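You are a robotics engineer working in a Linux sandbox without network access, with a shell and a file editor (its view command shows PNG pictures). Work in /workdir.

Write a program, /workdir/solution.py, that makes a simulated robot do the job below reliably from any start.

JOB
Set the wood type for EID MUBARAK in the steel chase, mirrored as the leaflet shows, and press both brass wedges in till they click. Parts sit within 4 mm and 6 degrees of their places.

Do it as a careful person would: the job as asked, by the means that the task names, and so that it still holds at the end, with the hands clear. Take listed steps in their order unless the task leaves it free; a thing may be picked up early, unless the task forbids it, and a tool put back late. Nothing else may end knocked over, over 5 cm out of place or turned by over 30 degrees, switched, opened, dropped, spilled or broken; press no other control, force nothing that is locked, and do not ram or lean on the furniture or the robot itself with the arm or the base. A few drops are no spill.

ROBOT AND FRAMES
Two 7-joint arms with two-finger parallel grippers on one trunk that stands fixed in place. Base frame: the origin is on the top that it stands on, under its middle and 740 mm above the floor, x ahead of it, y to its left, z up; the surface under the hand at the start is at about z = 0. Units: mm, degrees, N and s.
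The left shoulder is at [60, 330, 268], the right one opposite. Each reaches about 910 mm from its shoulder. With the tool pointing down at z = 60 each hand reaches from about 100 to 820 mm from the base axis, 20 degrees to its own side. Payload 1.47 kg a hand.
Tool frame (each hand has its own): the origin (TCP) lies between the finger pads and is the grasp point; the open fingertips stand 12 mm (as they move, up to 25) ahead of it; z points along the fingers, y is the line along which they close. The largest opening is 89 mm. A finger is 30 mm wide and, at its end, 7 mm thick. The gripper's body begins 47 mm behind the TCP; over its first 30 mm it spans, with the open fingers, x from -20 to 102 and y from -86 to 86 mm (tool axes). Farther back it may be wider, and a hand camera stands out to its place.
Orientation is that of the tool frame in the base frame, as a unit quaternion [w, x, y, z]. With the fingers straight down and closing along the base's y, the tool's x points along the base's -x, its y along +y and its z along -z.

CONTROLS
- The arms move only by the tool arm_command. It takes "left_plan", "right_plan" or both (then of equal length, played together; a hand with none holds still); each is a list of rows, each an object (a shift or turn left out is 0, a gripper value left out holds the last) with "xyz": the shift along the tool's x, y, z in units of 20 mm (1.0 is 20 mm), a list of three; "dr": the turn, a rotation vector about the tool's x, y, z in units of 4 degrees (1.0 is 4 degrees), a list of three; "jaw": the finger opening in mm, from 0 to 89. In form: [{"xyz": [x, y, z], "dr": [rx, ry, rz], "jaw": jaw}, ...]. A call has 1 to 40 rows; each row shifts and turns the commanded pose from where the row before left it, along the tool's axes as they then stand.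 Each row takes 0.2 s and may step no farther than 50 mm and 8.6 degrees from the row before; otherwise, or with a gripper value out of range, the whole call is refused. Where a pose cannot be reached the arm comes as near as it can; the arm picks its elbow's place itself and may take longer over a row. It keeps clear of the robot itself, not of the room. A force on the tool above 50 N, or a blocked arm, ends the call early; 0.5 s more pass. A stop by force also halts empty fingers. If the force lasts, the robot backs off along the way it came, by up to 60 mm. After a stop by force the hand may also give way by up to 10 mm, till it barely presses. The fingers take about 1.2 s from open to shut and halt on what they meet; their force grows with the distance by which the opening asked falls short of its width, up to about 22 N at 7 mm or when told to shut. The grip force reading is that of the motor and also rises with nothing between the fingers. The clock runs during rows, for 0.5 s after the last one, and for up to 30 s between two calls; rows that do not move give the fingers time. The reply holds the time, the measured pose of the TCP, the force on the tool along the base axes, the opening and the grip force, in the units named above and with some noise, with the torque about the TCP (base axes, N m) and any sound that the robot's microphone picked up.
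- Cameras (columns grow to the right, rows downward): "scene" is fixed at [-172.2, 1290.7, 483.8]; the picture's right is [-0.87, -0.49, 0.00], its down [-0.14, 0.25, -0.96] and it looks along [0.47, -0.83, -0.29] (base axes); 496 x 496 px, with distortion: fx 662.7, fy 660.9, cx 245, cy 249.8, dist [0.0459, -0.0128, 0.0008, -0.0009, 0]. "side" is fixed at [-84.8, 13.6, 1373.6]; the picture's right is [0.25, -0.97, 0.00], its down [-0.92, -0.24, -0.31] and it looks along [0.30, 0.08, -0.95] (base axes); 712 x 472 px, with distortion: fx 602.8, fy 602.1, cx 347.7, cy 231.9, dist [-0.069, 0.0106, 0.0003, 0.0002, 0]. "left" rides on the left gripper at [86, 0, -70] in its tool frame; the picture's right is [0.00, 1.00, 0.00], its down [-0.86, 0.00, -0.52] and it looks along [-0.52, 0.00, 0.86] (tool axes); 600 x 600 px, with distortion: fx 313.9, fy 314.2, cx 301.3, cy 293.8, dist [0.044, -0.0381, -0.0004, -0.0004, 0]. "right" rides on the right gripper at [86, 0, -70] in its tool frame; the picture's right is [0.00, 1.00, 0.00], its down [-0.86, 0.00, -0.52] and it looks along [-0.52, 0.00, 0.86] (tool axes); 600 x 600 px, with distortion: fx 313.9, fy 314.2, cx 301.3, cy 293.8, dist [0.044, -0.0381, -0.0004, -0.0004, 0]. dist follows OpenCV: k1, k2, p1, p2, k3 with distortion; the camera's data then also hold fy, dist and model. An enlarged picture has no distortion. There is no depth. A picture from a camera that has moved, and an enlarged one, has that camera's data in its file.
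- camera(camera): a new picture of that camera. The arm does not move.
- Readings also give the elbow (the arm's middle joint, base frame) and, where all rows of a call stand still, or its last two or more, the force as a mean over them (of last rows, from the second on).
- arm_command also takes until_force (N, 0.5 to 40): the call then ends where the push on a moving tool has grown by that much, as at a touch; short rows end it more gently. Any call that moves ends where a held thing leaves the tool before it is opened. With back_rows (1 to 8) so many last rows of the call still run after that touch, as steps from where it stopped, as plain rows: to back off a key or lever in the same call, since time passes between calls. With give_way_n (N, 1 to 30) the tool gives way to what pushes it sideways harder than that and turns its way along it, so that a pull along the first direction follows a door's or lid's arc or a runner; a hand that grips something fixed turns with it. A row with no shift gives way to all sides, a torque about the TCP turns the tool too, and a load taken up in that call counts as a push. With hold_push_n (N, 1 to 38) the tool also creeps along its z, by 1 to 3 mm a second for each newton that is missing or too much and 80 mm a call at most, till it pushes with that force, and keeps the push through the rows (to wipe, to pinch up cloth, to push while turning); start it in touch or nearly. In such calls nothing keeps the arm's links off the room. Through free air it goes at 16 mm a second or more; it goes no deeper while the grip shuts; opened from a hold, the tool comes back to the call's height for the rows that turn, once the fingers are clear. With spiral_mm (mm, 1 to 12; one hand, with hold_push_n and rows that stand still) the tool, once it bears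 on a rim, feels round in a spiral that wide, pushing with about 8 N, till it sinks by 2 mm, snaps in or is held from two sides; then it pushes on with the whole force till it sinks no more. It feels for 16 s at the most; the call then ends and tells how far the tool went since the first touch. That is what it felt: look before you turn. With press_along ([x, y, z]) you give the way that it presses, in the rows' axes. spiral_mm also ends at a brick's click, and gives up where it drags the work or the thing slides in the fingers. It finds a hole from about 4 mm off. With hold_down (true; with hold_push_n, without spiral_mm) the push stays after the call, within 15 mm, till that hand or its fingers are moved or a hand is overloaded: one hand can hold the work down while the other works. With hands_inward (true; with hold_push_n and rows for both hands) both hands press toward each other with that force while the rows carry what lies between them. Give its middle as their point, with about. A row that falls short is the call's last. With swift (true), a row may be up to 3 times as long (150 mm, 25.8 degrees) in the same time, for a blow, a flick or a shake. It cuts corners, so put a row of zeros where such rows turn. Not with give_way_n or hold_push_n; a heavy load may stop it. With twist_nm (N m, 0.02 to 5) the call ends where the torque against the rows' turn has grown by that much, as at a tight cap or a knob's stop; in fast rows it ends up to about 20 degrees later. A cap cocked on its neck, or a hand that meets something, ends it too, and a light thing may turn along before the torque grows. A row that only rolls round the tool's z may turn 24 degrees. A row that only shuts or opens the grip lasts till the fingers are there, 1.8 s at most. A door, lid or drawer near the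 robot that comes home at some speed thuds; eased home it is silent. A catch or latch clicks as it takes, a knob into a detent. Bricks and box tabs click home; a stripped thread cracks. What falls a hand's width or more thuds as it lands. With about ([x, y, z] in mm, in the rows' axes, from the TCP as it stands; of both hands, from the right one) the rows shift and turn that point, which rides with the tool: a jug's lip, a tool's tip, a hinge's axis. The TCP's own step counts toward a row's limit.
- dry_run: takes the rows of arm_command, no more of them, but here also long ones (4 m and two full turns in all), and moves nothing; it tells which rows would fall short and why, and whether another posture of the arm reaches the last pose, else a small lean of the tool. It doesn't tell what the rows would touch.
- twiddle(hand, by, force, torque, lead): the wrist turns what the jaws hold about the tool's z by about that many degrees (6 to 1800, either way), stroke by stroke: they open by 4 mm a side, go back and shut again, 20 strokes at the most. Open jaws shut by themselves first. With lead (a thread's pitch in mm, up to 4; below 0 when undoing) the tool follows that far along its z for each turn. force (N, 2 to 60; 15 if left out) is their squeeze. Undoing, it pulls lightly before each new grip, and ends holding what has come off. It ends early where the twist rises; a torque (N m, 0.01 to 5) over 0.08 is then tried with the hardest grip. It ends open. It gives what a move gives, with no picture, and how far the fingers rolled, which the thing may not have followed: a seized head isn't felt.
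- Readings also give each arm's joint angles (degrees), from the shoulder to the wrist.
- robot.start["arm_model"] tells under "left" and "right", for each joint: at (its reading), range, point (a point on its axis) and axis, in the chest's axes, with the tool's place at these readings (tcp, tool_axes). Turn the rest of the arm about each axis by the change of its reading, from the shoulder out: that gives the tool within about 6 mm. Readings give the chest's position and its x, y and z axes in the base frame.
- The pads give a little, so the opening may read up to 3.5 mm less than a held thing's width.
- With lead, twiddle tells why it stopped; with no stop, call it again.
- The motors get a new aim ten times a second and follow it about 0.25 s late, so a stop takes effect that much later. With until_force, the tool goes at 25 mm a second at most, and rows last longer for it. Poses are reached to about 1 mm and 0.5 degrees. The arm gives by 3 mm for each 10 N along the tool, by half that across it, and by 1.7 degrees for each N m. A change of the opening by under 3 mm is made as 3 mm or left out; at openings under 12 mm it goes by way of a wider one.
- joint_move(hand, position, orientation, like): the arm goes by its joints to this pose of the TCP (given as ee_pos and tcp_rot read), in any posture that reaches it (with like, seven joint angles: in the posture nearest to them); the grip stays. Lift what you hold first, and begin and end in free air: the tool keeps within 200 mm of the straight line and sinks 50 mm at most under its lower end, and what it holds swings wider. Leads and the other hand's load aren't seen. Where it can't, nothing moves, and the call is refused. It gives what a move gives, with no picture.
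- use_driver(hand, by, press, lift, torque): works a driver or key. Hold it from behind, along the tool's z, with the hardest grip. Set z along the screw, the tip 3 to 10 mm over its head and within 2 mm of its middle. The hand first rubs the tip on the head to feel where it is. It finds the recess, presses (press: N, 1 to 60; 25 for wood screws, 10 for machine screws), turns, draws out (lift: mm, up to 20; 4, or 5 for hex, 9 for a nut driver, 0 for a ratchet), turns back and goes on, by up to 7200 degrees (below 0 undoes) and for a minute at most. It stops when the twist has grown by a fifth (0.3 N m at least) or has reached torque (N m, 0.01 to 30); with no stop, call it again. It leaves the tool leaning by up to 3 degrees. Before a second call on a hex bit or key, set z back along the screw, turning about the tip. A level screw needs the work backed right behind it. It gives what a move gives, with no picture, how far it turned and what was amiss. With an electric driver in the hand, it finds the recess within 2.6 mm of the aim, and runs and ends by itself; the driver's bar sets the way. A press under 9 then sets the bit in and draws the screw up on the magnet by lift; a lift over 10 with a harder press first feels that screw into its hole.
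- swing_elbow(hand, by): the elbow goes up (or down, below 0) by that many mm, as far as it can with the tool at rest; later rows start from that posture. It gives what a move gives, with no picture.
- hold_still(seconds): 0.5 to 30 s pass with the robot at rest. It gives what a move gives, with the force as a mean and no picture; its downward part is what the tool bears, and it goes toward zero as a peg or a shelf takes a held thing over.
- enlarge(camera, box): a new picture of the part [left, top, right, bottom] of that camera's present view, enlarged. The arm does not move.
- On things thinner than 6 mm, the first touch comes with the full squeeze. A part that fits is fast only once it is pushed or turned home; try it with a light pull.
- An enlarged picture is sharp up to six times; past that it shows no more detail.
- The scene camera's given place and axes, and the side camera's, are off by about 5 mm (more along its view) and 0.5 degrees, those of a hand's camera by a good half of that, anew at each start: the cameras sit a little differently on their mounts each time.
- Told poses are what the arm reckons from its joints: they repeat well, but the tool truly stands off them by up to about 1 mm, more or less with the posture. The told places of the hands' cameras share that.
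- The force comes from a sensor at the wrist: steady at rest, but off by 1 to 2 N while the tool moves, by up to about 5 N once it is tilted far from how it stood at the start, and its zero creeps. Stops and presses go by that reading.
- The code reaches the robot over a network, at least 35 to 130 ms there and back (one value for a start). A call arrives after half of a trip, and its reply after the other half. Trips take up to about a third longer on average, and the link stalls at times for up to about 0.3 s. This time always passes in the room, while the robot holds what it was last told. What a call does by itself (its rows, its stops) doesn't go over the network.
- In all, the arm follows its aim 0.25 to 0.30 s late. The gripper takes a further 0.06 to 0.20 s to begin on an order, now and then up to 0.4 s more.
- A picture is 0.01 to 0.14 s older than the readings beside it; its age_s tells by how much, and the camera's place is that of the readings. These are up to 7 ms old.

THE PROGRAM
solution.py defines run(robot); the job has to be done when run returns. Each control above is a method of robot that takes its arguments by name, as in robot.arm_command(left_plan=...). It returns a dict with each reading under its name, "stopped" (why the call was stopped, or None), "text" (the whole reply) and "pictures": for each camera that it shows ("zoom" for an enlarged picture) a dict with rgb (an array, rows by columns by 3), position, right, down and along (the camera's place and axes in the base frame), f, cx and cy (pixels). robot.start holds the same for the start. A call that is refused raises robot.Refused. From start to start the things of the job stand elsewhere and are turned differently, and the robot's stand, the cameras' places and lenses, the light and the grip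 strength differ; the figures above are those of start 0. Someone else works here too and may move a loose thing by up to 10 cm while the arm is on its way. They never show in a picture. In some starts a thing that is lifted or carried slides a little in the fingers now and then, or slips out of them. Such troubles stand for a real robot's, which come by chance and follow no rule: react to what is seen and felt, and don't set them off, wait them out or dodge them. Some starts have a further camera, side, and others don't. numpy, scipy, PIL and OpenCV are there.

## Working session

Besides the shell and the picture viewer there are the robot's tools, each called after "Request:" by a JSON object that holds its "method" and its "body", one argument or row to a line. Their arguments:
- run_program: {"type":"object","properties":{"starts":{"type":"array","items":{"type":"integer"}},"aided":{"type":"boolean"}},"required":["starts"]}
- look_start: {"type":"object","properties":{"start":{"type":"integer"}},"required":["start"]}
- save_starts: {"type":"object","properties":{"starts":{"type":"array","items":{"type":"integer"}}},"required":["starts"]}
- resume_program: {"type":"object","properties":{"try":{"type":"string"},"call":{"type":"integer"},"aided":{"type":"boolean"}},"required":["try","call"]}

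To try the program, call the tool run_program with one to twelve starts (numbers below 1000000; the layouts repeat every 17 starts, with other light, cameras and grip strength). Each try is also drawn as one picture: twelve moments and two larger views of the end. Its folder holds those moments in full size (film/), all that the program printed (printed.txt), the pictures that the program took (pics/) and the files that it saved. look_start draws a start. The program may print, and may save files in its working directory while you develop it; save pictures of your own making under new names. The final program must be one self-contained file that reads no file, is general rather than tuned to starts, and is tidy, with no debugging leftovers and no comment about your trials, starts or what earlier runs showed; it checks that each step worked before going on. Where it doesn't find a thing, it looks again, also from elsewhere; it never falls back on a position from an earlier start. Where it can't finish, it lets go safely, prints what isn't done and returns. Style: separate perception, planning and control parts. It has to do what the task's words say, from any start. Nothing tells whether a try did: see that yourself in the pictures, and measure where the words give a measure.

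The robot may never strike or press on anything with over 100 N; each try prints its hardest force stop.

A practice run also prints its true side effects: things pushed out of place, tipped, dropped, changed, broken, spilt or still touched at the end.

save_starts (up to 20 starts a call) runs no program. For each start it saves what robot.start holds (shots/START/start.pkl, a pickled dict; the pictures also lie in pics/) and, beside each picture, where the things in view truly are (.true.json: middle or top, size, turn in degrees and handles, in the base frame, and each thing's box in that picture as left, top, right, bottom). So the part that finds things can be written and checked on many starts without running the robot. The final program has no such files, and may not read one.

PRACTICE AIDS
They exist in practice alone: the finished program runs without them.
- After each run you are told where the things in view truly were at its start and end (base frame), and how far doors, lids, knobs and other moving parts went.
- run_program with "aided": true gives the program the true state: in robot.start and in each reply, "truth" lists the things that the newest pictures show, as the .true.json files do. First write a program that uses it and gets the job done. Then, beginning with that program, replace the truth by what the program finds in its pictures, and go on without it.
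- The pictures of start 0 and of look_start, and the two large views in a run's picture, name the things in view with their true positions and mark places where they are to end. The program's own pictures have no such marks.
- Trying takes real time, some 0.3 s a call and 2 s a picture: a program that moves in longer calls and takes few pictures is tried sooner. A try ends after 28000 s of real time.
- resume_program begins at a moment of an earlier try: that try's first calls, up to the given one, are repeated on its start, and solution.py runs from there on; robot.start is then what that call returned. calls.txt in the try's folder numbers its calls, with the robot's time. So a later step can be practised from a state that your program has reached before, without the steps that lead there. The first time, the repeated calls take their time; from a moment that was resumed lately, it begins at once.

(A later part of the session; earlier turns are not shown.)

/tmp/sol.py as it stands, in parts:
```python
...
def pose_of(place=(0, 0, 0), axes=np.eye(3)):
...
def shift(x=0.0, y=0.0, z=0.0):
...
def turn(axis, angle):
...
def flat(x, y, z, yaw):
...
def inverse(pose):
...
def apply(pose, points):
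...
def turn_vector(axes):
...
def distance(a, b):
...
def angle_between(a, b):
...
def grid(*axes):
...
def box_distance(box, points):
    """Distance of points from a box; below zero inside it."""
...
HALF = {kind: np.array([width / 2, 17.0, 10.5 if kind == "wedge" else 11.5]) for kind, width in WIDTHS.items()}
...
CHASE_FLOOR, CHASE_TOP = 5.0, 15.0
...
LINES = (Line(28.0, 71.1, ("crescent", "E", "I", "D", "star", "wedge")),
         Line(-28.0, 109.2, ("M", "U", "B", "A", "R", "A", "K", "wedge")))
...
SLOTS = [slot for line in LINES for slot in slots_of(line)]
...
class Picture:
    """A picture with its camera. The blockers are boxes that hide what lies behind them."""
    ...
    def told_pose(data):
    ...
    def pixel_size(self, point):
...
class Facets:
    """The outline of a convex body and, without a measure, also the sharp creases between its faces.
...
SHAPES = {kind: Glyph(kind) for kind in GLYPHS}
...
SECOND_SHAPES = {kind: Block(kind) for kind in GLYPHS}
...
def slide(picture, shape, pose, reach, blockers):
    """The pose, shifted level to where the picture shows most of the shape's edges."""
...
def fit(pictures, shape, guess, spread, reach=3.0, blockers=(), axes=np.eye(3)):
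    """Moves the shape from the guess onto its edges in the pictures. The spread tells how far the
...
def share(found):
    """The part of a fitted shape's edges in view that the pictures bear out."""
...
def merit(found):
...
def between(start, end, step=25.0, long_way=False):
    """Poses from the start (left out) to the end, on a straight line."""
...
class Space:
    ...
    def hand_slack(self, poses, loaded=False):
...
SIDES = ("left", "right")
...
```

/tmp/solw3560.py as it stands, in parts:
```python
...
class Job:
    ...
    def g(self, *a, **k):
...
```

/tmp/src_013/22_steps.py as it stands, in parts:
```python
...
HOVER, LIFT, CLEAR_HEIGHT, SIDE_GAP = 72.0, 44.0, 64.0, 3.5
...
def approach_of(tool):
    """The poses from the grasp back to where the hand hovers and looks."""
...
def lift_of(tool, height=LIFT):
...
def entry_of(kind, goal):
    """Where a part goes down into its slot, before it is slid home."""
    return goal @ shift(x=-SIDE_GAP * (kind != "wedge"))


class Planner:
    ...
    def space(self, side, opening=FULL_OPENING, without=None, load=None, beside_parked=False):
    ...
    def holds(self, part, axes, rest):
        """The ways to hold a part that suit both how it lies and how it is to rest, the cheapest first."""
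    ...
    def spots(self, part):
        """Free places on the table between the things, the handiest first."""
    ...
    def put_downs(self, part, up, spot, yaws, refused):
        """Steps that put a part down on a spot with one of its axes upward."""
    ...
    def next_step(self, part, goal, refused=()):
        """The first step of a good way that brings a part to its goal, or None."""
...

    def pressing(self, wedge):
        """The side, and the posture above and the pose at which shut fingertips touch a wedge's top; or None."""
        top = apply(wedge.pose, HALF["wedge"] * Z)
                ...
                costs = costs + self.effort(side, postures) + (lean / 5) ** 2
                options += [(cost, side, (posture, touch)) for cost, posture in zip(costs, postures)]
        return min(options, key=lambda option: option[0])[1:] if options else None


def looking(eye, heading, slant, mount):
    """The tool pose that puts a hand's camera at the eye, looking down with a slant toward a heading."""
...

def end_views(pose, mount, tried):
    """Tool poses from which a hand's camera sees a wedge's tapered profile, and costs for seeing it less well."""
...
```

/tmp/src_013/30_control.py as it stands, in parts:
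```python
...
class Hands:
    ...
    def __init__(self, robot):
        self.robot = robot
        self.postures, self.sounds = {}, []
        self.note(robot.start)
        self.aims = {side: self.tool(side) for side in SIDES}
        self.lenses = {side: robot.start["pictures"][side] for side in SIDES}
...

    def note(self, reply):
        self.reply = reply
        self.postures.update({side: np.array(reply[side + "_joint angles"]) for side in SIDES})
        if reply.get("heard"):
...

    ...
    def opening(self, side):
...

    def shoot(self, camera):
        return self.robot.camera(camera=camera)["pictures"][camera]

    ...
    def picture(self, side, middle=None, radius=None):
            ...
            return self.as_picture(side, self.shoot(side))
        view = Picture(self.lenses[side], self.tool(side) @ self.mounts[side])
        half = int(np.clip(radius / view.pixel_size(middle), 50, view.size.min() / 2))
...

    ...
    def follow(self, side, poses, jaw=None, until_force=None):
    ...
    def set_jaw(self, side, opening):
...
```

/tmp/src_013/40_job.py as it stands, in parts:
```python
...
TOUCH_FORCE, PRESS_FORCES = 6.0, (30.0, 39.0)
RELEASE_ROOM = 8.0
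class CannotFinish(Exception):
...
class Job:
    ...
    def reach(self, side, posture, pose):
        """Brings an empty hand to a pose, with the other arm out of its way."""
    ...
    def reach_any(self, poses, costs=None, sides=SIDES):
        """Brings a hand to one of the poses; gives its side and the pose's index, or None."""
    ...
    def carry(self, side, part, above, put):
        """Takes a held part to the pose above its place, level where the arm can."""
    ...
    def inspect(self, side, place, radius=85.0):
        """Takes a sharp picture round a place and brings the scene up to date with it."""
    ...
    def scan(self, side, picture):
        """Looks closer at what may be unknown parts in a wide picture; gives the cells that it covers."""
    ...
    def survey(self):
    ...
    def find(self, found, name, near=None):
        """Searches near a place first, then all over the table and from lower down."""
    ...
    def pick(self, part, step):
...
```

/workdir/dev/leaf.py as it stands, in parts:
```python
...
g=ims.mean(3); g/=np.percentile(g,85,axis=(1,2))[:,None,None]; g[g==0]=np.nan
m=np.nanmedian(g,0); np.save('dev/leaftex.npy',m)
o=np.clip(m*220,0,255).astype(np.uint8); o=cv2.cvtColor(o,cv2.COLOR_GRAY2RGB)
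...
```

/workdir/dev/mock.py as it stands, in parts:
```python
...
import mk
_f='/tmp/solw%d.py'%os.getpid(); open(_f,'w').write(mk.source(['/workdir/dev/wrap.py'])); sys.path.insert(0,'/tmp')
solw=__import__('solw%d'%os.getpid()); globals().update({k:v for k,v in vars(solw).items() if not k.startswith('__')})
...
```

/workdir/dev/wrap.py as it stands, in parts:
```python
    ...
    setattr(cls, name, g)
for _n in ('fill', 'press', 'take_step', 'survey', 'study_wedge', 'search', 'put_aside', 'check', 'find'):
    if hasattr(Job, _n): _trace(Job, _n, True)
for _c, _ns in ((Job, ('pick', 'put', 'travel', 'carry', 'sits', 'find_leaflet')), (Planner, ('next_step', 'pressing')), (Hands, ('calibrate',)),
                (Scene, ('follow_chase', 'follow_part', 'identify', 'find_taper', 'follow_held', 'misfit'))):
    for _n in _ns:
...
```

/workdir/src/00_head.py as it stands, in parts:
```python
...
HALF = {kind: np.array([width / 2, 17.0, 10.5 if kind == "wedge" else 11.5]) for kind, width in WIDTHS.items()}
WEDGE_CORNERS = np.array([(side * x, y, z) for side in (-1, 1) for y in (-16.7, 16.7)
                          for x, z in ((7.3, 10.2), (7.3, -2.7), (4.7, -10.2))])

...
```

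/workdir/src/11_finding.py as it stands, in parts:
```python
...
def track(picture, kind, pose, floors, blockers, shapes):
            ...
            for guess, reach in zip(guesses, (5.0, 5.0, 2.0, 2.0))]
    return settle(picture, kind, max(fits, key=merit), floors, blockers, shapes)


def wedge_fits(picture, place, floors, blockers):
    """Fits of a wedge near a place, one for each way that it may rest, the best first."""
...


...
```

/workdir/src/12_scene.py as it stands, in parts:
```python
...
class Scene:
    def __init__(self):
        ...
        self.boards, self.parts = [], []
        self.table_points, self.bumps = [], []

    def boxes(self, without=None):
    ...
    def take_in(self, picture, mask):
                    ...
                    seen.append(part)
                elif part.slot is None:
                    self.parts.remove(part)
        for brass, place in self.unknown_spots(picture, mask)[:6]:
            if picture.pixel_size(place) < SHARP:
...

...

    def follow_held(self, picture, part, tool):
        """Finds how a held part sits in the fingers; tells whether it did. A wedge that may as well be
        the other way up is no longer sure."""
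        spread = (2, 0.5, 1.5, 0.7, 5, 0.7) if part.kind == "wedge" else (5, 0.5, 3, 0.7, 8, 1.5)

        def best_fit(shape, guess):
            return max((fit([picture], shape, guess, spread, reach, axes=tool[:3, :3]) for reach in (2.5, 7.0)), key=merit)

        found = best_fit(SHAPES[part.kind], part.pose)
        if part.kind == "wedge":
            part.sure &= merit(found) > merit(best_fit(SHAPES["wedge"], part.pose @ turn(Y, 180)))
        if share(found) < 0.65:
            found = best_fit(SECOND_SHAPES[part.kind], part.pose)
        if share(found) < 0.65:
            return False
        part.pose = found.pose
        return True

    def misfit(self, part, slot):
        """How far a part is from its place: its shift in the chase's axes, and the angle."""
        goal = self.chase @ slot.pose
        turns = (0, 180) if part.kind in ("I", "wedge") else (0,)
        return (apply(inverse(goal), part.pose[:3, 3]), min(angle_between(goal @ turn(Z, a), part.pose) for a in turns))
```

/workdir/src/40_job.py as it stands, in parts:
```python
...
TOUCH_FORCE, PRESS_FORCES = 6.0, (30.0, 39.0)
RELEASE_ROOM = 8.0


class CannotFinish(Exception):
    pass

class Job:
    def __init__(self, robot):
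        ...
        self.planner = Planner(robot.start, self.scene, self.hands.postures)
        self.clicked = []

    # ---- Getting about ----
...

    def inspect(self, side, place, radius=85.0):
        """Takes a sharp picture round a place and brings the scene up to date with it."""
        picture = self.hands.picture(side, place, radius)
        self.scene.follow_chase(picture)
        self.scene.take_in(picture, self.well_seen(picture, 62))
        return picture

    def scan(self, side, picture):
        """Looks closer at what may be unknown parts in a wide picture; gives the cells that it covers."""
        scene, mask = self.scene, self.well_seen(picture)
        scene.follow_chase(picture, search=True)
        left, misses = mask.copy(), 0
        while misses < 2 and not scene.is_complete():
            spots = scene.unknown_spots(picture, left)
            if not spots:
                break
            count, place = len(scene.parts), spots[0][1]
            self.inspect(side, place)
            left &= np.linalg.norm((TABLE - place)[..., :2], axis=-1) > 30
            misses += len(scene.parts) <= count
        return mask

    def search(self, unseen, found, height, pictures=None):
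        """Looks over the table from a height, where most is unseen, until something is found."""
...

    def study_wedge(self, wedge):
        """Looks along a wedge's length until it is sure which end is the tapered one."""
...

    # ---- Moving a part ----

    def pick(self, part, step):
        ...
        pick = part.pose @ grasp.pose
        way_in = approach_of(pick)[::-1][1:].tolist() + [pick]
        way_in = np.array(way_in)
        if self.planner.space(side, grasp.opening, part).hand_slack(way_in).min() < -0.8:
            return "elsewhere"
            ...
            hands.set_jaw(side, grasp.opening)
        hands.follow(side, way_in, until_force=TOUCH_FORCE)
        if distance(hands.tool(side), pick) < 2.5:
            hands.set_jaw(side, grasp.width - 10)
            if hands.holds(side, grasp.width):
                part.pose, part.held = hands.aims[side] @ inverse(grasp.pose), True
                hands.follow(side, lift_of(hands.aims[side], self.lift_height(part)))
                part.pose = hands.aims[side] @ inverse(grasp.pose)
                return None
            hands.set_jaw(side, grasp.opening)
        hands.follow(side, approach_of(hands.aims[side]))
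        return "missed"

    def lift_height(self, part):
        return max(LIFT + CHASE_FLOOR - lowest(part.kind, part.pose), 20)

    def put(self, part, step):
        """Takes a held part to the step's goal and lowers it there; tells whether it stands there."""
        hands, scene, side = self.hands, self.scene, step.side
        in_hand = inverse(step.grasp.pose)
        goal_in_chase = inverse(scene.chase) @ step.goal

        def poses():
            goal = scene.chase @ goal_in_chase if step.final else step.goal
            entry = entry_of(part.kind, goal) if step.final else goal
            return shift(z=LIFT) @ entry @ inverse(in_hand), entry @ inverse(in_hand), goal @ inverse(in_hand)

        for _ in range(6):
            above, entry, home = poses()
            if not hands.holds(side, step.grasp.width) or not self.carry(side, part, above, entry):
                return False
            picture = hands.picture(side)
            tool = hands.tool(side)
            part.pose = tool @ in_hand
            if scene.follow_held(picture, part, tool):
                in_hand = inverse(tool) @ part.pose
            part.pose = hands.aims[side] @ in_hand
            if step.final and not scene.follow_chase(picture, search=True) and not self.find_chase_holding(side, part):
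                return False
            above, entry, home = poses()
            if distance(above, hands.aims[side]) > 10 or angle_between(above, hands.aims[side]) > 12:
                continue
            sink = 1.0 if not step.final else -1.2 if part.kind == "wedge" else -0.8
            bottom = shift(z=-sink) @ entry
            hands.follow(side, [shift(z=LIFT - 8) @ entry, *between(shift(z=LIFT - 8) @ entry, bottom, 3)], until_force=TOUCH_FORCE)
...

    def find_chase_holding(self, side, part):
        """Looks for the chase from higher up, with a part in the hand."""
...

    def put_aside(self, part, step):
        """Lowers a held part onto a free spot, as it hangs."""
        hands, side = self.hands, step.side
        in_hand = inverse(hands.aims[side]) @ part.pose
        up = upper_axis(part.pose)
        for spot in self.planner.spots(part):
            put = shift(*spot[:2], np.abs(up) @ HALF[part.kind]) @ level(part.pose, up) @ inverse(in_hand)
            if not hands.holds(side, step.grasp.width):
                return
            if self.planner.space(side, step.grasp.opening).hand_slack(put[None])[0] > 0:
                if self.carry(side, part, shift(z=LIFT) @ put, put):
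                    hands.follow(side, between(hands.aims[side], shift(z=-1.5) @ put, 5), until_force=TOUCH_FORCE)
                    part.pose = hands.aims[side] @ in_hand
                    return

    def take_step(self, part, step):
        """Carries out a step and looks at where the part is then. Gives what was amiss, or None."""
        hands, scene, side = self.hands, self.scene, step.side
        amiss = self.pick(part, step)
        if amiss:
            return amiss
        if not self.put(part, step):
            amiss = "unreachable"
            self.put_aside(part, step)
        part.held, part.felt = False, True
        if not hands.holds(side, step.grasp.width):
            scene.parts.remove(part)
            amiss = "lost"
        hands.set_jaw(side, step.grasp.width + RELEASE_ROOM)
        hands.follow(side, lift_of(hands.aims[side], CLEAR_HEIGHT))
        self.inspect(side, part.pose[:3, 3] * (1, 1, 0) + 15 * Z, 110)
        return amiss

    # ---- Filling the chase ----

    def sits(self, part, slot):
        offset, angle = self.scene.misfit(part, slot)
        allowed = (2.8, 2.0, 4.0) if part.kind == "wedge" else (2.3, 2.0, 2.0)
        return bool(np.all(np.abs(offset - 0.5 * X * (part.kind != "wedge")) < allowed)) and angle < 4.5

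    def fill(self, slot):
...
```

```bash
cd /workdir && cat > dev/f5.py <<'E'
import sys; sys.path.insert(0,'/workdir/dev')
from data import *
from scipy.optimize import least_squares
for run in ('013_start4','013_start8','013_start10'):
    R=[r for r in records(f'runs/{run}/rec.pkl') if not isinstance(r[2],str)]
    S=shots(f'runs/{run}/rec.pkl')
    for side in SIDES:
        L=[(n,tool_of(r,side),Picture.told_pose(shot),next((R[k][0] for k in range(n,0,-1) if R[k][0] in('joint_move','arm_command')),'-')) for n,s,shot,r in S if s==side]
        if len(L)<12: continue
        M0=inverse(L[0][1])@L[0][2]
        def res(x):
            out=[]
            for n,T,C,_ in L:
                P=T@M0@pose_of(x[:3],turn(x[3:6],1)[:3,:3]); P=pose_of(P[:3,3]+x[6:9],turn(x[9:12],1)[:3,:3]@P[:3,:3])
                out.append(np.r_[C[:3,3]-P[:3,3],3*turn_vector(C@inverse(P))])
            return np.array(out)
        x=least_squares(lambda x:res(x).ravel(),np.zeros(12),loss='soft_l1',f_scale=.2).x; r=res(x); e=np.linalg.norm(r[:,:3],axis=1); a=np.linalg.norm(r[:,3:],axis=1)/3
        print(run,side,x.round(2))
        for w in('joint_move','arm_command'):
            m=np.array([l[3]==w for l in L]); 
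            if m.any(): print('    ',w,m.sum(),np.percentile(e[m],(50,90,100)),np.percentile(a[m],(50,90,100)))
        print('    ',[(l[0],r[k].round(2)) for k,l in enumerate(L) if l[0] in(162,169) and run[-1]=='4'])
E
python3 dev/f5.py
```

```text
013_start4 left [ 1.3  -0.02  0.09 -0.08 -0.05  0.1   0.12 -1.27  0.02  0.04  0.1   0.09]
     joint_move 77 [0.37 1.   1.79] [0.12 0.21 0.46]
     arm_command 8 [0.25 0.45 0.53] [0.11 0.19 0.23]
     [(162, array([ 0.98,  0.22,  0.48,  0.7 ,  0.99, -0.67])), (169, array([-0.07, -0.1 , -0.28, -0.14, -0.18, -0.24]))]
013_start4 right [-0.15  1.76 -2.63 -0.06  0.02 -0.11 -0.04 -0.15 -3.    0.06  0.11 -0.11]
     joint_move 7 [0.58 0.67 0.7 ] [0.17 0.25 0.26]
     arm_command 6 [0.47 1.36 1.54] [0.15 0.25 0.3 ]
     []
013_start8 left [-1.1  -0.24 -0.24 -0.04  0.02 -0.01  0.25  1.08  0.2  -0.02  0.03  0.02]
     joint_move 100 [0.34 0.59 1.5 ] [0.08 0.19 0.26]
     arm_command 54 [0.33 0.62 0.89] [0.08 0.13 0.21]
     []
013_start10 left [ 0.6  -0.11  0.03  0.11 -0.16 -0.02 -0.01 -0.81  0.16  0.13 -0.09  0.08]
     joint_move 21 [0.25 0.43 0.73] [0.08 0.15 0.22]
     arm_command 30 [0.32 0.56 0.81] [0.07 0.11 0.13]
     []
013_start10 right [ 0.07  0.42 -0.44  0.11 -0.11  0.    0.04 -0.05 -0.68  0.1  -0.09  0.05]
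     joint_move 23 [0.34 0.5  0.6 ] [0.08 0.13 0.16]
     arm_command 35 [0.33 0.53 0.9 ] [0.09 0.14 0.19]
     []
```

```bash
cd /workdir && cat > dev/f6.py <<'E'
import sys; sys.path.insert(0,'/workdir/dev')
from data import *
D={}
for run in ('013_start4','013_start8','013_start10','013_start7','013_start9','013_start12'):
    R=[r for r in records(f'runs/{run}/rec.pkl') if not isinstance(r[2],str) and r[0] in('joint_move','arm_command')]
    for (n0,k0,r0),(n1,k1,r1) in zip(R,R[1:]):
        s0=k0.get('hand') or ('left' if 'left_plan' in k0 else 'right'); s1=k1.get('hand') or ('left' if 'left_plan' in k1 else 'right')
        jaw=n1=='arm_command' and 'xyz' not in k1[s1+'_plan'][0]
        if (s0!=s1 or jaw) and not r0.get('stopped') and r0[s0+'_ee_pos'][2]>75:
            a,b=tool_of(r0,s0),tool_of(r1,s0); key=n0 if n0=='joint_move' or 'xyz' in k0[s0+'_plan'][0] else 'jaw'
            D.setdefault(key,[]).append((distance(a,b),angle_between(a,b)))
for k,v in D.items(): print(k,len(v),np.percentile(v,(50,90,100),axis=0).T)
E
python3 dev/f6.py
```

```text
joint_move 116 [[0.41 1.17 2.12]
 [0.11 0.32 0.68]]
arm_command 17 [[0.37 0.59 0.68]
 [0.11 0.27 0.57]]
```

```bash
cd /workdir && cat > dev/w6.py <<'E'
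import sys; sys.path.insert(0,'/workdir/dev')
from w2 import *
from scipy.optimize import minimize
data=[]
for w in sel:
    if w['what']!='follow_part' and w['what']!='find_taper': continue
    if w['truth'] and w['truth']['tilt'] in(90,180) and w['run']!='013_start1' and not(w['tilt']<30 and w['n']>100): g=true_pose(w['truth']); g[2,3]=w['truth']['foot_top_z'][0]+(7.5 if w['truth']['tilt']==90 else 10.5)
    elif not w['truth'] and w['tilt']<3 and 8<w['place'][2]<13.5 and not (w['run']=='013_start6' and w['n']>300): g=flat(*w['place'][:2],10.5,w['yaw'])
    else: continue
    P=fl(w['P']); f=fit([P],SHAPES['wedge'],slide(P,SHAPES['wedge'],g,5,[]),(10,10,4,2,2,10),2.)
    if share(f)>.8 and P.pixel_size(g[:3,3])<.4: data.append((P,f.pose,g[2,3],w))
print(len(data))
def ev(d,verbose=False):
    x,y,z,xt,zt=d; F=Facets(None,.05,1.,np.array([(s*a,b,c) for s in(-1,1) for b in(-y,y) for a,c in((x,z),(x,zt),(xt,-z))]))
    o=[]
    for P,p,z0,w in data:
        f=fit([P],F,p,(10,10,6,3,3,10),1.2); o.append((f.pose[2,3]-z0,f.error,share(f),np.degrees(np.arccos(np.abs(f.pose[2,:3]).max())),round(p[2,2])))
    o=np.array(o); print(d,'dz %.2f sd %.2f err %.4f share %.3f tilt %.2f'%(o[:,0].mean(),o[:,0].std(),*o[:,1:4].mean(0)),[ '%d: %.1f %.1f'%(k,o[o[:,4]==k,0].mean(),o[o[:,4]==k,0].std()) for k in(-1,0,1)])
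for d in ((7.3,16.7,10.2,4.7,-2.7),(7.4,16.85,10.35,4.7,-2.7),(7.5,17,10.5,4.7,-2.7),(7.3,16.85,10.35,4.7,-2.7),(7.4,16.85,10.35,4.4,-2.7),(7.4,16.85,10.35,5,-2.7),(7.4,16.85,10.35,4.7,-2),(7.4,16.85,10.35,4.7,-3.4),(7.4,16.7,10.35,4.7,-2.7),(7.2,16.7,10.35,4.7,-2.7)): ev(d)
E
python3 dev/w6.py
```

```text
95
(7.3, 16.7, 10.2, 4.7, -2.7) dz -0.31 sd 2.39 err 0.0759 share 0.967 tilt 1.36 ['-1: 4.3 1.5', '0: -0.9 1.6', '1: -1.3 1.4']
(7.4, 16.85, 10.35, 4.7, -2.7) dz -2.25 sd 2.78 err 0.0797 share 0.962 tilt 1.38 ['-1: 2.8 1.3', '0: -3.1 2.4', '1: -2.9 1.4']
(7.5, 17, 10.5, 4.7, -2.7) dz -4.19 sd 3.31 err 0.0848 share 0.957 tilt 1.45 ['-1: 1.2 1.0', '0: -5.3 3.3', '1: -4.7 1.6']
(7.3, 16.85, 10.35, 4.7, -2.7) dz -1.59 sd 3.10 err 0.0853 share 0.954 tilt 1.39 ['-1: 4.3 1.5', '0: -2.7 2.4', '1: -2.3 1.6']
(7.4, 16.85, 10.35, 4.4, -2.7) dz -1.90 sd 2.66 err 0.0953 share 0.939 tilt 1.74 ['-1: 2.7 1.2', '0: -2.6 2.3', '1: -2.6 1.5']
(7.4, 16.85, 10.35, 5, -2.7) dz -2.76 sd 2.76 err 0.0841 share 0.957 tilt 1.30 ['-1: 1.6 1.7', '0: -3.7 2.6', '1: -3.1 1.4']
(7.4, 16.85, 10.35, 4.7, -2) dz -2.14 sd 2.90 err 0.0835 share 0.958 tilt 1.46 ['-1: 3.3 1.1', '0: -3.1 2.4', '1: -2.8 1.5']
(7.4, 16.85, 10.35, 4.7, -3.4) dz -2.39 sd 2.71 err 0.0756 share 0.965 tilt 1.35 ['-1: 2.3 1.3', '0: -3.2 2.4', '1: -3.0 1.4']
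(7.4, 16.7, 10.35, 4.7, -2.7) dz -1.65 sd 2.61 err 0.0859 share 0.953 tilt 1.39 ['-1: 2.7 1.2', '0: -2.5 2.4', '1: -2.1 1.3']
(7.2, 16.7, 10.35, 4.7, -2.7) dz -0.41 sd 3.32 err 0.0944 share 0.940 tilt 1.45 ['-1: 6.0 1.4', '0: -1.9 2.5', '1: -0.8 1.6']
```

```bash
cd /workdir && python3 - <<'E'
s=open('dev/w6.py').read(); i=s.index('for d in ((7.3'); open('dev/w6.py','w').write(s[:i]+'for d in ((7.3,16.7,10.2,5.0,-3.4),(7.3,16.7,10.2,4.85,-3.2),(7.3,16.65,10.15,4.85,-3.4),(7.3,16.65,10.15,5,-3.0),(7.35,16.65,10.1,5,-3.3)): ev(d)\n')
E
python3 dev/w6.py
```

```text
95
(7.3, 16.7, 10.2, 5.0, -3.4) dz -0.94 sd 2.21 err 0.0797 share 0.961 tilt 1.26 ['-1: 2.8 2.0', '0: -1.5 1.7', '1: -1.5 1.4']
(7.3, 16.7, 10.2, 4.85, -3.2) dz -0.76 sd 2.12 err 0.0742 share 0.970 tilt 1.28 ['-1: 2.9 1.7', '0: -1.2 1.6', '1: -1.5 1.3']
(7.3, 16.65, 10.15, 4.85, -3.4) dz -0.32 sd 1.86 err 0.0734 share 0.970 tilt 1.22 ['-1: 2.7 1.6', '0: -0.7 1.4', '1: -1.0 1.3']
(7.3, 16.65, 10.15, 5, -3.0) dz -0.39 sd 2.06 err 0.0790 share 0.962 tilt 1.28 ['-1: 3.1 2.0', '0: -0.9 1.5', '1: -1.0 1.3']
(7.35, 16.65, 10.1, 5, -3.3) dz -0.57 sd 1.78 err 0.0748 share 0.966 tilt 1.18 ['-1: 2.1 1.4', '0: -0.8 1.5', '1: -1.3 1.3']
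```

```bash
cd /workdir && python3 - <<'E'
import sys; sys.path.insert(0,'/workdir/dev')
from ed import rep
rep('00_head.py','for y in (-16.7, 16.7)','for y in (-16.65, 16.65)','((7.3, 10.2), (7.3, -2.7), (4.7, -10.2))','((7.3, 10.15), (7.3, -3.4), (4.85, -10.15))')
rep('11_finding.py','''    return settle(picture, kind, max(fits, key=merit), floors, blockers, shapes)
''','''    free = max(fits, key=merit)
    resting = settle(picture, kind, free, floors, blockers, shapes)
    alike = distance(resting.pose, free.pose) < 6 and angle_between(resting.pose, free.pose) < 6
    return free._replace(pose=resting.pose) if alike and share(free) > share(resting) else resting
''')
import numpy as np,cv2
t=np.load('dev/leaftex.npy'); print(t.shape,t.dtype,t.max())
t=np.clip(t/t.max()*255,0,255).astype(np.uint8); k=760/t.shape[1]; cv2.imwrite('/tmp/b.png',cv2.resize(t[...,::-1] if t.ndim==3 else t,None,fx=k,fy=k))
E
OMP_NUM_THREADS=1 python3 dev/f3.py; OMP_NUM_THREADS=1 python3 dev/w5.py
```

```text
(681, 881) float32 1.1795454
013_start8 282 wedge True False [755.1 583.   10.4] yaw -141.6 z [-0.  0. -1.] 0.1s
013_start8 291 wedge True False [755.7  581.45  10.12] yaw -142.1 z [ 0.  0. -1.] 0.1s
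013_start4 162 M True False [ 152.77 -239.18   11.34] yaw 79.1 z [-0. -0.  1.] 0.2s
013_start4 169 M True False [ 149.03 -243.79   11.36] yaw 81.0 z [ 0. -0.  1.] 0.2s
013_start6 115 wedge True True [415.44 191.12   9.29] yaw -110.9 z [-0. -0.  1.] 0.0s
013_start6 131 wedge True True [431.38  17.22  12.41] yaw 78.4 z [0.   0.02 1.  ] 0.0s
103 100.0 [[0.28 0.3  0.84]
 [0.48 0.94 2.13]
 [0.5  5.89 3.61]] 6
```

View /tmp/b.png

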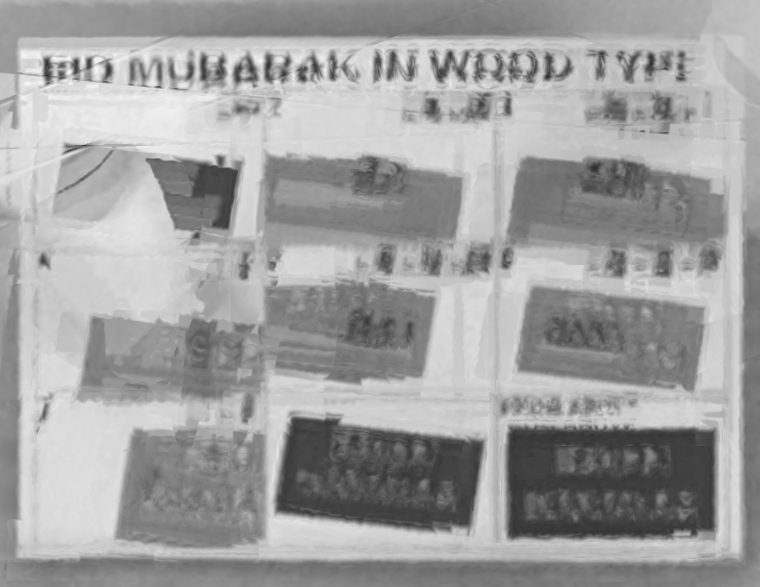

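```bash
cd /workdir && python3 - <<'E'
import sys; sys.path.insert(0,'/workdir/dev')
from ed import rep
rep('12_scene.py','''        self.table_points, self.bumps = [], []
''','''        self.table_points, self.bumps, self.last_seen = [], [], {}

    def forget(self, part):
        self.parts.remove(part)
        self.last_seen[part.kind] = part.pose[:3, 3]
''','''                elif part.slot is None:
                    self.parts.remove(part)
''','''                elif part.slot is None:
                    self.forget(part)
''',('    def follow_held(','    def misfit('),'''    def follow_held(self, picture, part, tool):
        """Finds how a held part sits in the fingers; tells whether it did."""
        for shapes in (SHAPES, SECOND_SHAPES):
            found = fit_in_hand(picture, shapes, part.kind, part.pose, tool)
            if share(found) > 0.65:
                part.pose = found.pose
                return True
        return False

    def in_the_way(self, part, pose, room, others):
        """The one of the others that comes nearest to a part in this pose, if it leaves less room; else None."""
        points = apply(pose, grid(*[np.linspace(-half, half, 9) for half in HALF[part.kind]]).reshape(-1, 3))
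        gaps = {other: box_distance(body(other.kind, other.pose), points).min() for other in others if other is not part}
        return min((other for other in gaps if gaps[other] < room), key=gaps.get, default=None)

''',('    def misfit(',None),'''    def misfit(self, part, slot):
        """How far a part is from its place: its shift in the chase's axes, and the angle."""
        goal = self.chase @ slot.pose
        turns = (0, 180) if part.kind in ("I", "wedge") else (0,)
        return apply(inverse(goal), part.pose[:3, 3]), min(angle_between(goal @ turn(Z, a), part.pose) for a in turns)

    def sits(self, part, slot):
        """Whether a part is well within what is allowed; a wedge may still stand proud."""
        offset, angle = self.misfit(part, slot)
        middle, allowed = ((1, 0, 1), (2.8, 2.0, 3.5)) if part.kind == "wedge" else ((0.5, 0, 0), (2.8, 2.0, 2.0))
        return bool(np.all(np.abs(offset - middle) < allowed)) and angle < 4.5
''')
rep('11_finding.py','''def wedge_fits(''','''def fit_in_hand(picture, shapes, kind, guess, tool):
    spread = (2, 0.5, 1.5, 0.7, 5, 0.7) if kind == "wedge" else (5, 0.5, 3, 0.7, 8, 1.5)
    return max((fit([picture], shapes[kind], guess, spread, reach, axes=tool[:3, :3]) for reach in (2.5, 7.0)), key=merit)


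def hangs_upside_down(picture, pose, tool):
    """Whether a held wedge fits the picture better with its tapered end the other way."""
    upright, turned = (merit(fit_in_hand(picture, SHAPES, "wedge", pose @ turn(Y, angle), tool)) for angle in (0, 180))
    return turned > upright


def wedge_fits(''')
rep('22_steps.py',('def end_views(',None),'''def slanted_views(place, headings, slants, mount, tried, apart):
    """Tool poses from which a hand's camera looks at a place, apart from those tried, and their costs.
    The headings and slants of its line of sight come with costs of their own."""
    views = []
    for (heading, askew), (slant, cost), roll in itertools.product(headings, slants, (0, 90, -90)):
        eye = place + 215 * apply(turn(Z, heading) @ turn(Y, -slant), Z)
        tool = looking(eye, heading + roll, 20 if roll else slant + 6, mount)
        if all(np.linalg.norm(eye - old) > apart for old in tried):
            views.append((tool, askew + cost + abs(roll) / 45))
    return [tool for tool, _ in views], [cost for _, cost in views]
''','''    def pressing(self, wedge):''','''    def clearing(self, part, refused):
        """A step that puts a part on a free spot, or None."""
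        steps = (step for spot, yaw in itertools.product(self.spots(part), (0, 45, -45, 90, -90))
                 for step in self.put_downs(part, upper_axis(part.pose), spot, [yaw], refused))
        return next(steps, None)

    def next_move(self, part, goal, refused):
        """The part to move next, which may be one in the way, and its step or None."""
        scene = self.scene
        other = scene.in_the_way(part, entry_of(part.kind, goal), -1.2, scene.parts)
        if other is None:
            step = self.next_step(part, goal, refused)
            other = scene.in_the_way(part, part.pose, 25, [loose for loose in scene.parts if loose.slot is None])
            if step is not None or other is None:
                return part, step
        return other, self.clearing(other, refused)

    def pressing(self, wedge):''','''    return goal @ shift(x=-SIDE_GAP * (kind != "wedge"))''','''    return goal @ shift(x=0.7 if kind == "wedge" else -SIDE_GAP)''')
rep('30_control.py','''        self.postures, self.sounds = {}, []
        self.note(robot.start)
''','''        self.postures, self.sounds = {}, []
        self.note(robot.start, at_rest=True)
''','''    def note(self, reply):
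        self.reply = reply
''','''    def note(self, reply, at_rest=False):
        self.reply, self.at_rest = reply, at_rest
''','''    def shoot(self, camera):
''','''    def come_to_rest(self):
        if not self.at_rest:
            self.note(self.robot.hold_still(seconds=0.6), at_rest=True)

    def shoot(self, camera):
        self.come_to_rest()
''','''        view = Picture(self.lenses[side]''','''        self.come_to_rest()
        view = Picture(self.lenses[side]''')
rep('40_job.py','''RELEASE_ROOM = 8.0
''','''RELEASE_ROOM = 8.0
# Where the hand aims beside a part's place, along and across the slot, after it was blocked so many times.
ASIDE = ((0, 0), (0, 0), (-1.5, 0.8), (1.5, -0.8), (-1.5, -0.8), (1.5, 0.8))
ALL_ROUND = [(heading, 0) for heading in range(0, 360, 45)]
''','''        self.clicked = []
''','''        self.clicked, self.doubted, self.in_view = [], [], []
''',('    def inspect(','    def scan('),'''    def inspect(self, side, place, radius=85.0):
        """Takes a sharp picture round a place and brings the scene up to date with it."""
        scene, picture = self.scene, self.hands.picture(side, place, radius)
        sees_chase = scene.follow_chase(picture)
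        self.in_view = scene.take_in(picture, self.well_seen(picture, 62))
        for part in self.in_view:
            if sees_chase and part.slot and part not in self.clicked and not scene.sits(part, part.slot):
                part.slot = None
        return picture

    def looks_at(self, place, radius, headings, slants, most, apart):
        """Inspects a place from one side after another, and yields the pictures."""
        tried = []
        while len(tried) < most:
            poses, costs = slanted_views(place, headings, slants, self.hands.mounts["left"], tried, apart)
            choice = self.reach_any(poses, costs) if poses else None
            if choice is None:
                return
            picture = self.inspect(choice[0], place, radius)
            tried.append(picture.eye)
            yield picture

''',('    def study_wedge(','    # ---- Moving a part'),'''    def find_parts(self, kind):
        """Finds what is lacking of a kind. Where one was last seen, it may also lean or lie on its side."""
        scene, near = self.scene, self.scene.last_seen.get(kind)
        if near is not None:
            for picture in self.looks_at(near * (1, 1, 0) + 15 * Z, 125, ALL_ROUND, ((40, 0), (25, 3)), 6, 110):
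                if scene.lacks(kind) and kind != "wedge":
                    scene.find_tumbled(picture, kind, near, 108)
                if not scene.lacks(kind):
                    return
        self.find(lambda: not scene.lacks(kind), "the " + kind, near)

    def study_wedge(self, wedge):
        """Looks along a wedge's length until it is sure which end is the tapered one."""
        length = np.degrees(np.arctan2(wedge.pose[1, 1], wedge.pose[0, 1]))
        headings = [(length + end + askew, abs(askew) / 12) for end in (0, 180) for askew in (0, 25, -25)]
        for picture in self.looks_at(wedge.pose[:3, 3], 55, headings, ((38, 0), (28, 1)), 3, 70):
            if wedge in self.scene.parts:
                self.scene.find_taper(picture, wedge)
            if wedge.sure or wedge not in self.scene.parts:
                return

    def check(self, slots):
        """Looks at the blocks in these slots from above; tells whether they all sit. Those that are in
        none of several views are given up."""
        unseen = [part for part in self.scene.parts if part.kind != "wedge" and any(part.slot is slot for slot in slots)]
        middle = np.mean([part.pose[:3, 3] for part in unseen], 0)
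        for _ in self.looks_at(middle, 125, ALL_ROUND, ((12, 0), (28, 2)), 4, 70):
            unseen = [part for part in unseen if part in self.scene.parts and part not in self.in_view]
            if not unseen:
                break
        for part in unseen:
            self.scene.forget(part)
        return all(self.scene.in_slot(slot) for slot in slots)

''',('        way_in = approach_of(pick)','        if self.planner.space(side, grasp.opening, part)'),'''        way_in = np.array([*approach_of(pick)[-2::-1], pick])
''',('            if hands.holds(side, grasp.width):\n                part.pose, part.held','    def find_chase_holding('),'''            if hands.holds(side, grasp.width):
                height = max(LIFT + CHASE_FLOOR - lowest(part.kind, part.pose), 20)
                gently = TOUCH_FORCE if self.scene.over_chase(pick[:3, 3], 10) else None
                hands.follow(side, lift_of(hands.aims[side], height), until_force=gently)
                if hands.tool(side)[2, 3] > pick[2, 3] + 5 or not hands.holds(side, grasp.width):
                    part.pose, part.held, part.slot = hands.aims[side] @ inverse(grasp.pose), True, None
                    return None
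                amiss = "fast"
            hands.set_jaw(side, grasp.opening)
        hands.follow(side, approach_of(hands.aims[side]))
        return amiss

    def put(self, part, step):
        """Takes a held part to the step's goal and lowers it there; tells whether it stands there."""
        hands, scene, side = self.hands, self.scene, step.side
        in_hand, goal_in_chase = inverse(step.grasp.pose), inverse(scene.chase) @ step.goal
        blocked = 0

        def entry():
            pose = entry_of(part.kind, scene.chase @ goal_in_chase) @ shift(*ASIDE[blocked]) if step.final else step.goal
            return pose @ inverse(in_hand)

        for _ in range(len(ASIDE)):
            if not hands.holds(side, step.grasp.width) or not self.carry(side, part, shift(z=LIFT) @ entry(), entry()):
                return False
            picture = hands.picture(side)
            tool = hands.tool(side)
            part.pose = tool @ in_hand
            if step.final and part.kind == "wedge" and part not in self.doubted and hangs_upside_down(picture, part.pose, tool):
                part.sure = False
                self.doubted.append(part)
                return False
            if scene.follow_held(picture, part, tool):
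                in_hand = inverse(tool) @ part.pose
            part.pose = hands.aims[side] @ in_hand
            if step.final and not scene.follow_chase(picture, search=True) and not self.find_chase_holding(side, part):
                return False
            above = shift(z=LIFT) @ entry()
            if distance(above, hands.aims[side]) < 10 and angle_between(above, hands.aims[side]) < 12:
                stands = self.lower(part, step, entry())
                if stands or not step.final or not hands.holds(side, step.grasp.width):
                    return stands
                blocked += 1
        return False

    def lower(self, part, step, entry):
        """Lowers a held part by feel, and slides a block along its slot to its neighbour. Tells whether it
        got down; if not, it is raised again."""
        hands, side, is_wedge = self.hands, step.side, part.kind == "wedge"
        in_hand = inverse(hands.aims[side]) @ part.pose
        near, bottom = shift(z=LIFT - 8) @ entry, shift(z=1.0 if step.final else -1.0) @ entry
        hands.follow(side, [near, *between(near, bottom, 3)], until_force=TOUCH_FORCE)
        short = hands.tool(side)[2, 3] - entry[2, 3]
        if not step.final and short > 4:
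            self.scene.bumps.append(step.goal[:3, 3])
        is_down = short < (11 if not step.final else 5.5 if is_wedge else 2.5) and hands.holds(side, step.grasp.width)
        if not is_down:
            hands.follow(side, lift_of(hands.aims[side], max(LIFT - short, 1)))
        elif step.final and not is_wedge:
            slid = shift(*self.scene.chase[:3, 0] * (SIDE_GAP + 0.3)) @ bottom
            hands.follow(side, between(hands.aims[side], slid, 1.5), until_force=TOUCH_FORCE)
        part.pose = hands.aims[side] @ in_hand
        return is_down

''','''        hands.follow(side, way_in, until_force=TOUCH_FORCE)
''','''        hands.follow(side, way_in, until_force=TOUCH_FORCE)
        amiss = "missed"
''',('    def put_aside(',None),'''    def put_aside(self, part, step):
        """Brings a held part over a free spot, if it can, and lowers it as it hangs."""
        hands, side = self.hands, step.side
        in_hand, up = inverse(hands.aims[side]) @ part.pose, upper_axis(part.pose)
        for spot in self.planner.spots(part):
            put = shift(*spot[:2], np.abs(up) @ HALF[part.kind]) @ level(part.pose, up) @ inverse(in_hand)
            if not hands.holds(side, step.grasp.width):
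                return
            is_free = self.planner.space(side, step.grasp.opening).hand_slack(put[None])[0] > 0
            if is_free and self.carry(side, part, shift(z=LIFT) @ put, put):
                break
        self.set_down(side, part)

    def set_down(self, side, part):
        """Lowers a held part straight down until it touches."""
        start = self.hands.aims[side]
        bottom = shift(z=-1.5 - lowest(part.kind, part.pose)) @ start
        self.hands.follow(side, between(start, bottom, 5), until_force=TOUCH_FORCE)
        part.pose = self.hands.aims[side] @ inverse(start) @ part.pose

    def release(self, side, part):
        part.held, part.felt = False, True
        self.hands.set_jaw(side, max(self.hands.opening(side), 20) + RELEASE_ROOM)
        self.hands.follow(side, lift_of(self.hands.aims[side], CLEAR_HEIGHT))

    def take_step(self, part, step):
        """Carries out a step and looks at where the part is then. Gives what was amiss, or None."""
        amiss = self.pick(part, step)
        if amiss:
            return amiss
        if not self.put(part, step):
            amiss = "unreachable"
            self.put_aside(part, step)
        if not self.hands.holds(step.side, step.grasp.width):
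            amiss = "lost"
            self.scene.forget(part)
        self.release(step.side, part)
        self.inspect(step.side, part.pose[:3, 3] * (1, 1, 0) + 15 * Z, 110)
        return amiss

    # ---- Filling the chase ----

    def fill(self, slot):
        """Brings a part of the slot's kind into it."""
        scene, failed, looked_again = self.scene, [], False
        for _ in range(24):
            if scene.lacks(slot.kind):
                self.find_parts(slot.kind)
            goal = scene.chase @ slot.pose
            part = min(scene.loose(slot.kind), key=lambda loose: distance(loose.pose, goal))
            if scene.sits(part, slot):
                part.slot = slot
                return
            if not part.sure:
                self.study_wedge(part)
                if part not in scene.parts:
                    continue
            moved, step = self.planner.next_move(part, goal, [key for key in failed if failed.count(key) > 1])
            if moved in self.clicked or step is None and looked_again:
                break
            if step is None:
                failed, looked_again, moved.felt = [], True, False
                next(self.looks_at(moved.pose[:3, 3], 85, ALL_ROUND, ((12, 0), (28, 2)), 1, 0), None)
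                continue
            amiss = self.take_step(moved, step)
            if amiss in (None, "lost"):
                failed, looked_again = [], False
            else:
                failed += [step.key] * (2 if amiss == "unreachable" else 1)
                moved.felt &= amiss != "missed"
        raise CannotFinish("the " + slot.kind + " could not be set")

    def press(self, wedge):
        """Presses a wedge home with the shut fingertips; tells whether it clicked."""
        hands = self.hands
        for force in PRESS_FORCES:
            for side, posture, touch in self.planner.pressing(wedge)[:3]:
                above, near, heard = shift(z=CLEAR_HEIGHT) @ touch, shift(z=5) @ touch, len(hands.sounds)
                hands.set_jaw(side, 0)
                if not self.reach(side, posture, above):
                    continue
                if not hands.follow(side, between(above, near), until_force=TOUCH_FORCE):
                    hands.follow(side, between(near, shift(z=-4 - 0.3 * force) @ touch, 1), until_force=force)
                hands.follow(side, [above], jaw=47)
                if any(word in sound for sound in hands.sounds[heard:] for word in ("snap", "click")):
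                    return True
                self.inspect(side, wedge.pose[:3, 3], 110)
                break
            if wedge.slot is None:
                break
        return False

    def is_fast(self, wedge):
        """Tries with a light pull whether a wedge that did not click is fast. If not, it is taken out."""
        step = self.planner.clearing(wedge, ())
        if step is not None and self.take_step(wedge, step) == "fast":
            return True
        wedge.sure = False
        return False

    def set_line(self, line):
        """Sets a line's blocks in their order, checks them, and locks them with a wedge."""
        scene, slots = self.scene, [slot for slot in SLOTS if slot.line is line]
        for _ in range(3 * len(slots)):
            empty = [slot for slot in slots if scene.in_slot(slot) is None]
            if not empty:
                wedge = scene.in_slot(slots[-1])
                if self.press(wedge) or wedge.slot and self.is_fast(wedge):
                    self.clicked.append(wedge)
                    return
            elif empty[0].kind != "wedge" or self.check(slots[:-1]):
                self.fill(empty[0])
        raise CannotFinish("a line could not be locked")

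    def run(self):
        self.survey()
        for line in LINES:
            self.set_line(line)
        if not self.check(SLOTS):
            raise CannotFinish("not all blocks were seen in their places at the end")

    def let_go(self):
        """Sets down what a hand still holds, and takes the hands up and clear."""
        hands = self.hands
        for part in [part for part in self.scene.parts if part.held]:
            side = min(SIDES, key=lambda side: distance(hands.aims[side], part.pose))
            self.set_down(side, part)
            self.release(side, part)
        for side in SIDES:
            if hands.aims[side][2, 3] < 140:
                hands.follow(side, lift_of(hands.aims[side], 150 - hands.aims[side][2, 3]), until_force=20)

    def report(self):
        missing = ", ".join(slot.kind for slot in SLOTS if self.scene.in_slot(slot) is None) or "nothing"
        return "not in its place: %s; wedges pressed home: %d of %d" % (missing, len(self.clicked), len(LINES))


def run(robot):
    job = Job(robot)
    try:
        job.run()
        print("Done: the type is set and both wedges are pressed home.")
    except (CannotFinish, robot.Refused) as reason:
        print("Not finished: %s (%s)." % (reason, job.report()))
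    finally:
        job.let_go()
''')
rep('22_steps.py','''        """The side, and the posture above and the pose at which shut fingertips touch a wedge's top; or None."""''',
'''        """Ways to touch a wedge's top with shut fingertips, the best first: the side, the posture above, the pose."""''',
'''                options += [(cost, side, (posture, touch)) for cost, posture in zip(costs, postures)]
        return min(options, key=lambda option: option[0])[1:] if options else None''','''                options += [(cost, side, posture, touch) for cost, posture in zip(costs, postures)]
        return [option[1:] for option in sorted(options, key=lambda option: option[0])]''')
rep('dev/wrap.py',"'check', 'find'):","'check', 'find', 'find_parts', 'is_fast'):","(Job, ('pick', 'put', 'travel', 'carry', 'sits', 'find_leaflet')), (Planner, ('next_step', 'pressing'))","(Job, ('pick', 'put', 'lower', 'travel', 'carry', 'find_leaflet')), (Planner, ('next_step', 'clearing'))","'find_taper', 'follow_held', 'misfit')","'find_taper', 'follow_held', 'misfit', 'find_tumbled', 'forget')")
E
wc -l dev/mock.py; grep -n "def \|^class " dev/mock.py | cut -c1-140
```

```text
196 dev/mock.py
7:def kind_of(n):
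10:def tpose(t):
22:def box_planes(c,h): return np.array([(*(s*np.eye(3)[k]),-(s*c[k]+h[k])) for k in range(3) for s in(1,-1)])
23:class Refused(Exception): pass
24:class Mock:
26:    def __init__(s,layout,seed=0,slip=0,moves=0):
42:    def throw(s,p,near,r,up=None):
49:    def boxes(s,without=None):
51:    def floor(s,p):
63:    def render(s,h,box=None):
76:        def roi(pose,half):
82:        def solid(pose,planes,r,col,mask=None):
91:        def bx(pose,c,h,col,mask=None): solid(pose,box_planes(np.array(c),np.array(h)),roi(pose@shift(*c),np.array(h)),col,mask)
98:        def paper(L):
112:    def reply(s,**k):
117:    def event(s,*a): s.events.append(' '.join(map(str,a))); log('!!!! MOCK',*map(str,a))
118:    def place(s,h,q):
125:    def poses(s,h,rows):
131:    def dry_run(s,**k):
134:    def jaw(s,h,o):
148:    def trouble(s,h):
156:    def arm_command(s,until_force=None,**k):
179:    def joint_move(s,hand,position,orientation,like):
185:    def camera(s,camera): s.t+=.1; s.npic+=1; return dict(stopped=None,text='',pictures={camera:s.render(camera) if camera in SIDES else
186:    def enlarge(s,camera,box): s.t+=.1; s.npic+=1; return dict(stopped=None,text='',pictures={'zoom':s.render(camera,box)})
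188:    def verdict(s):
```

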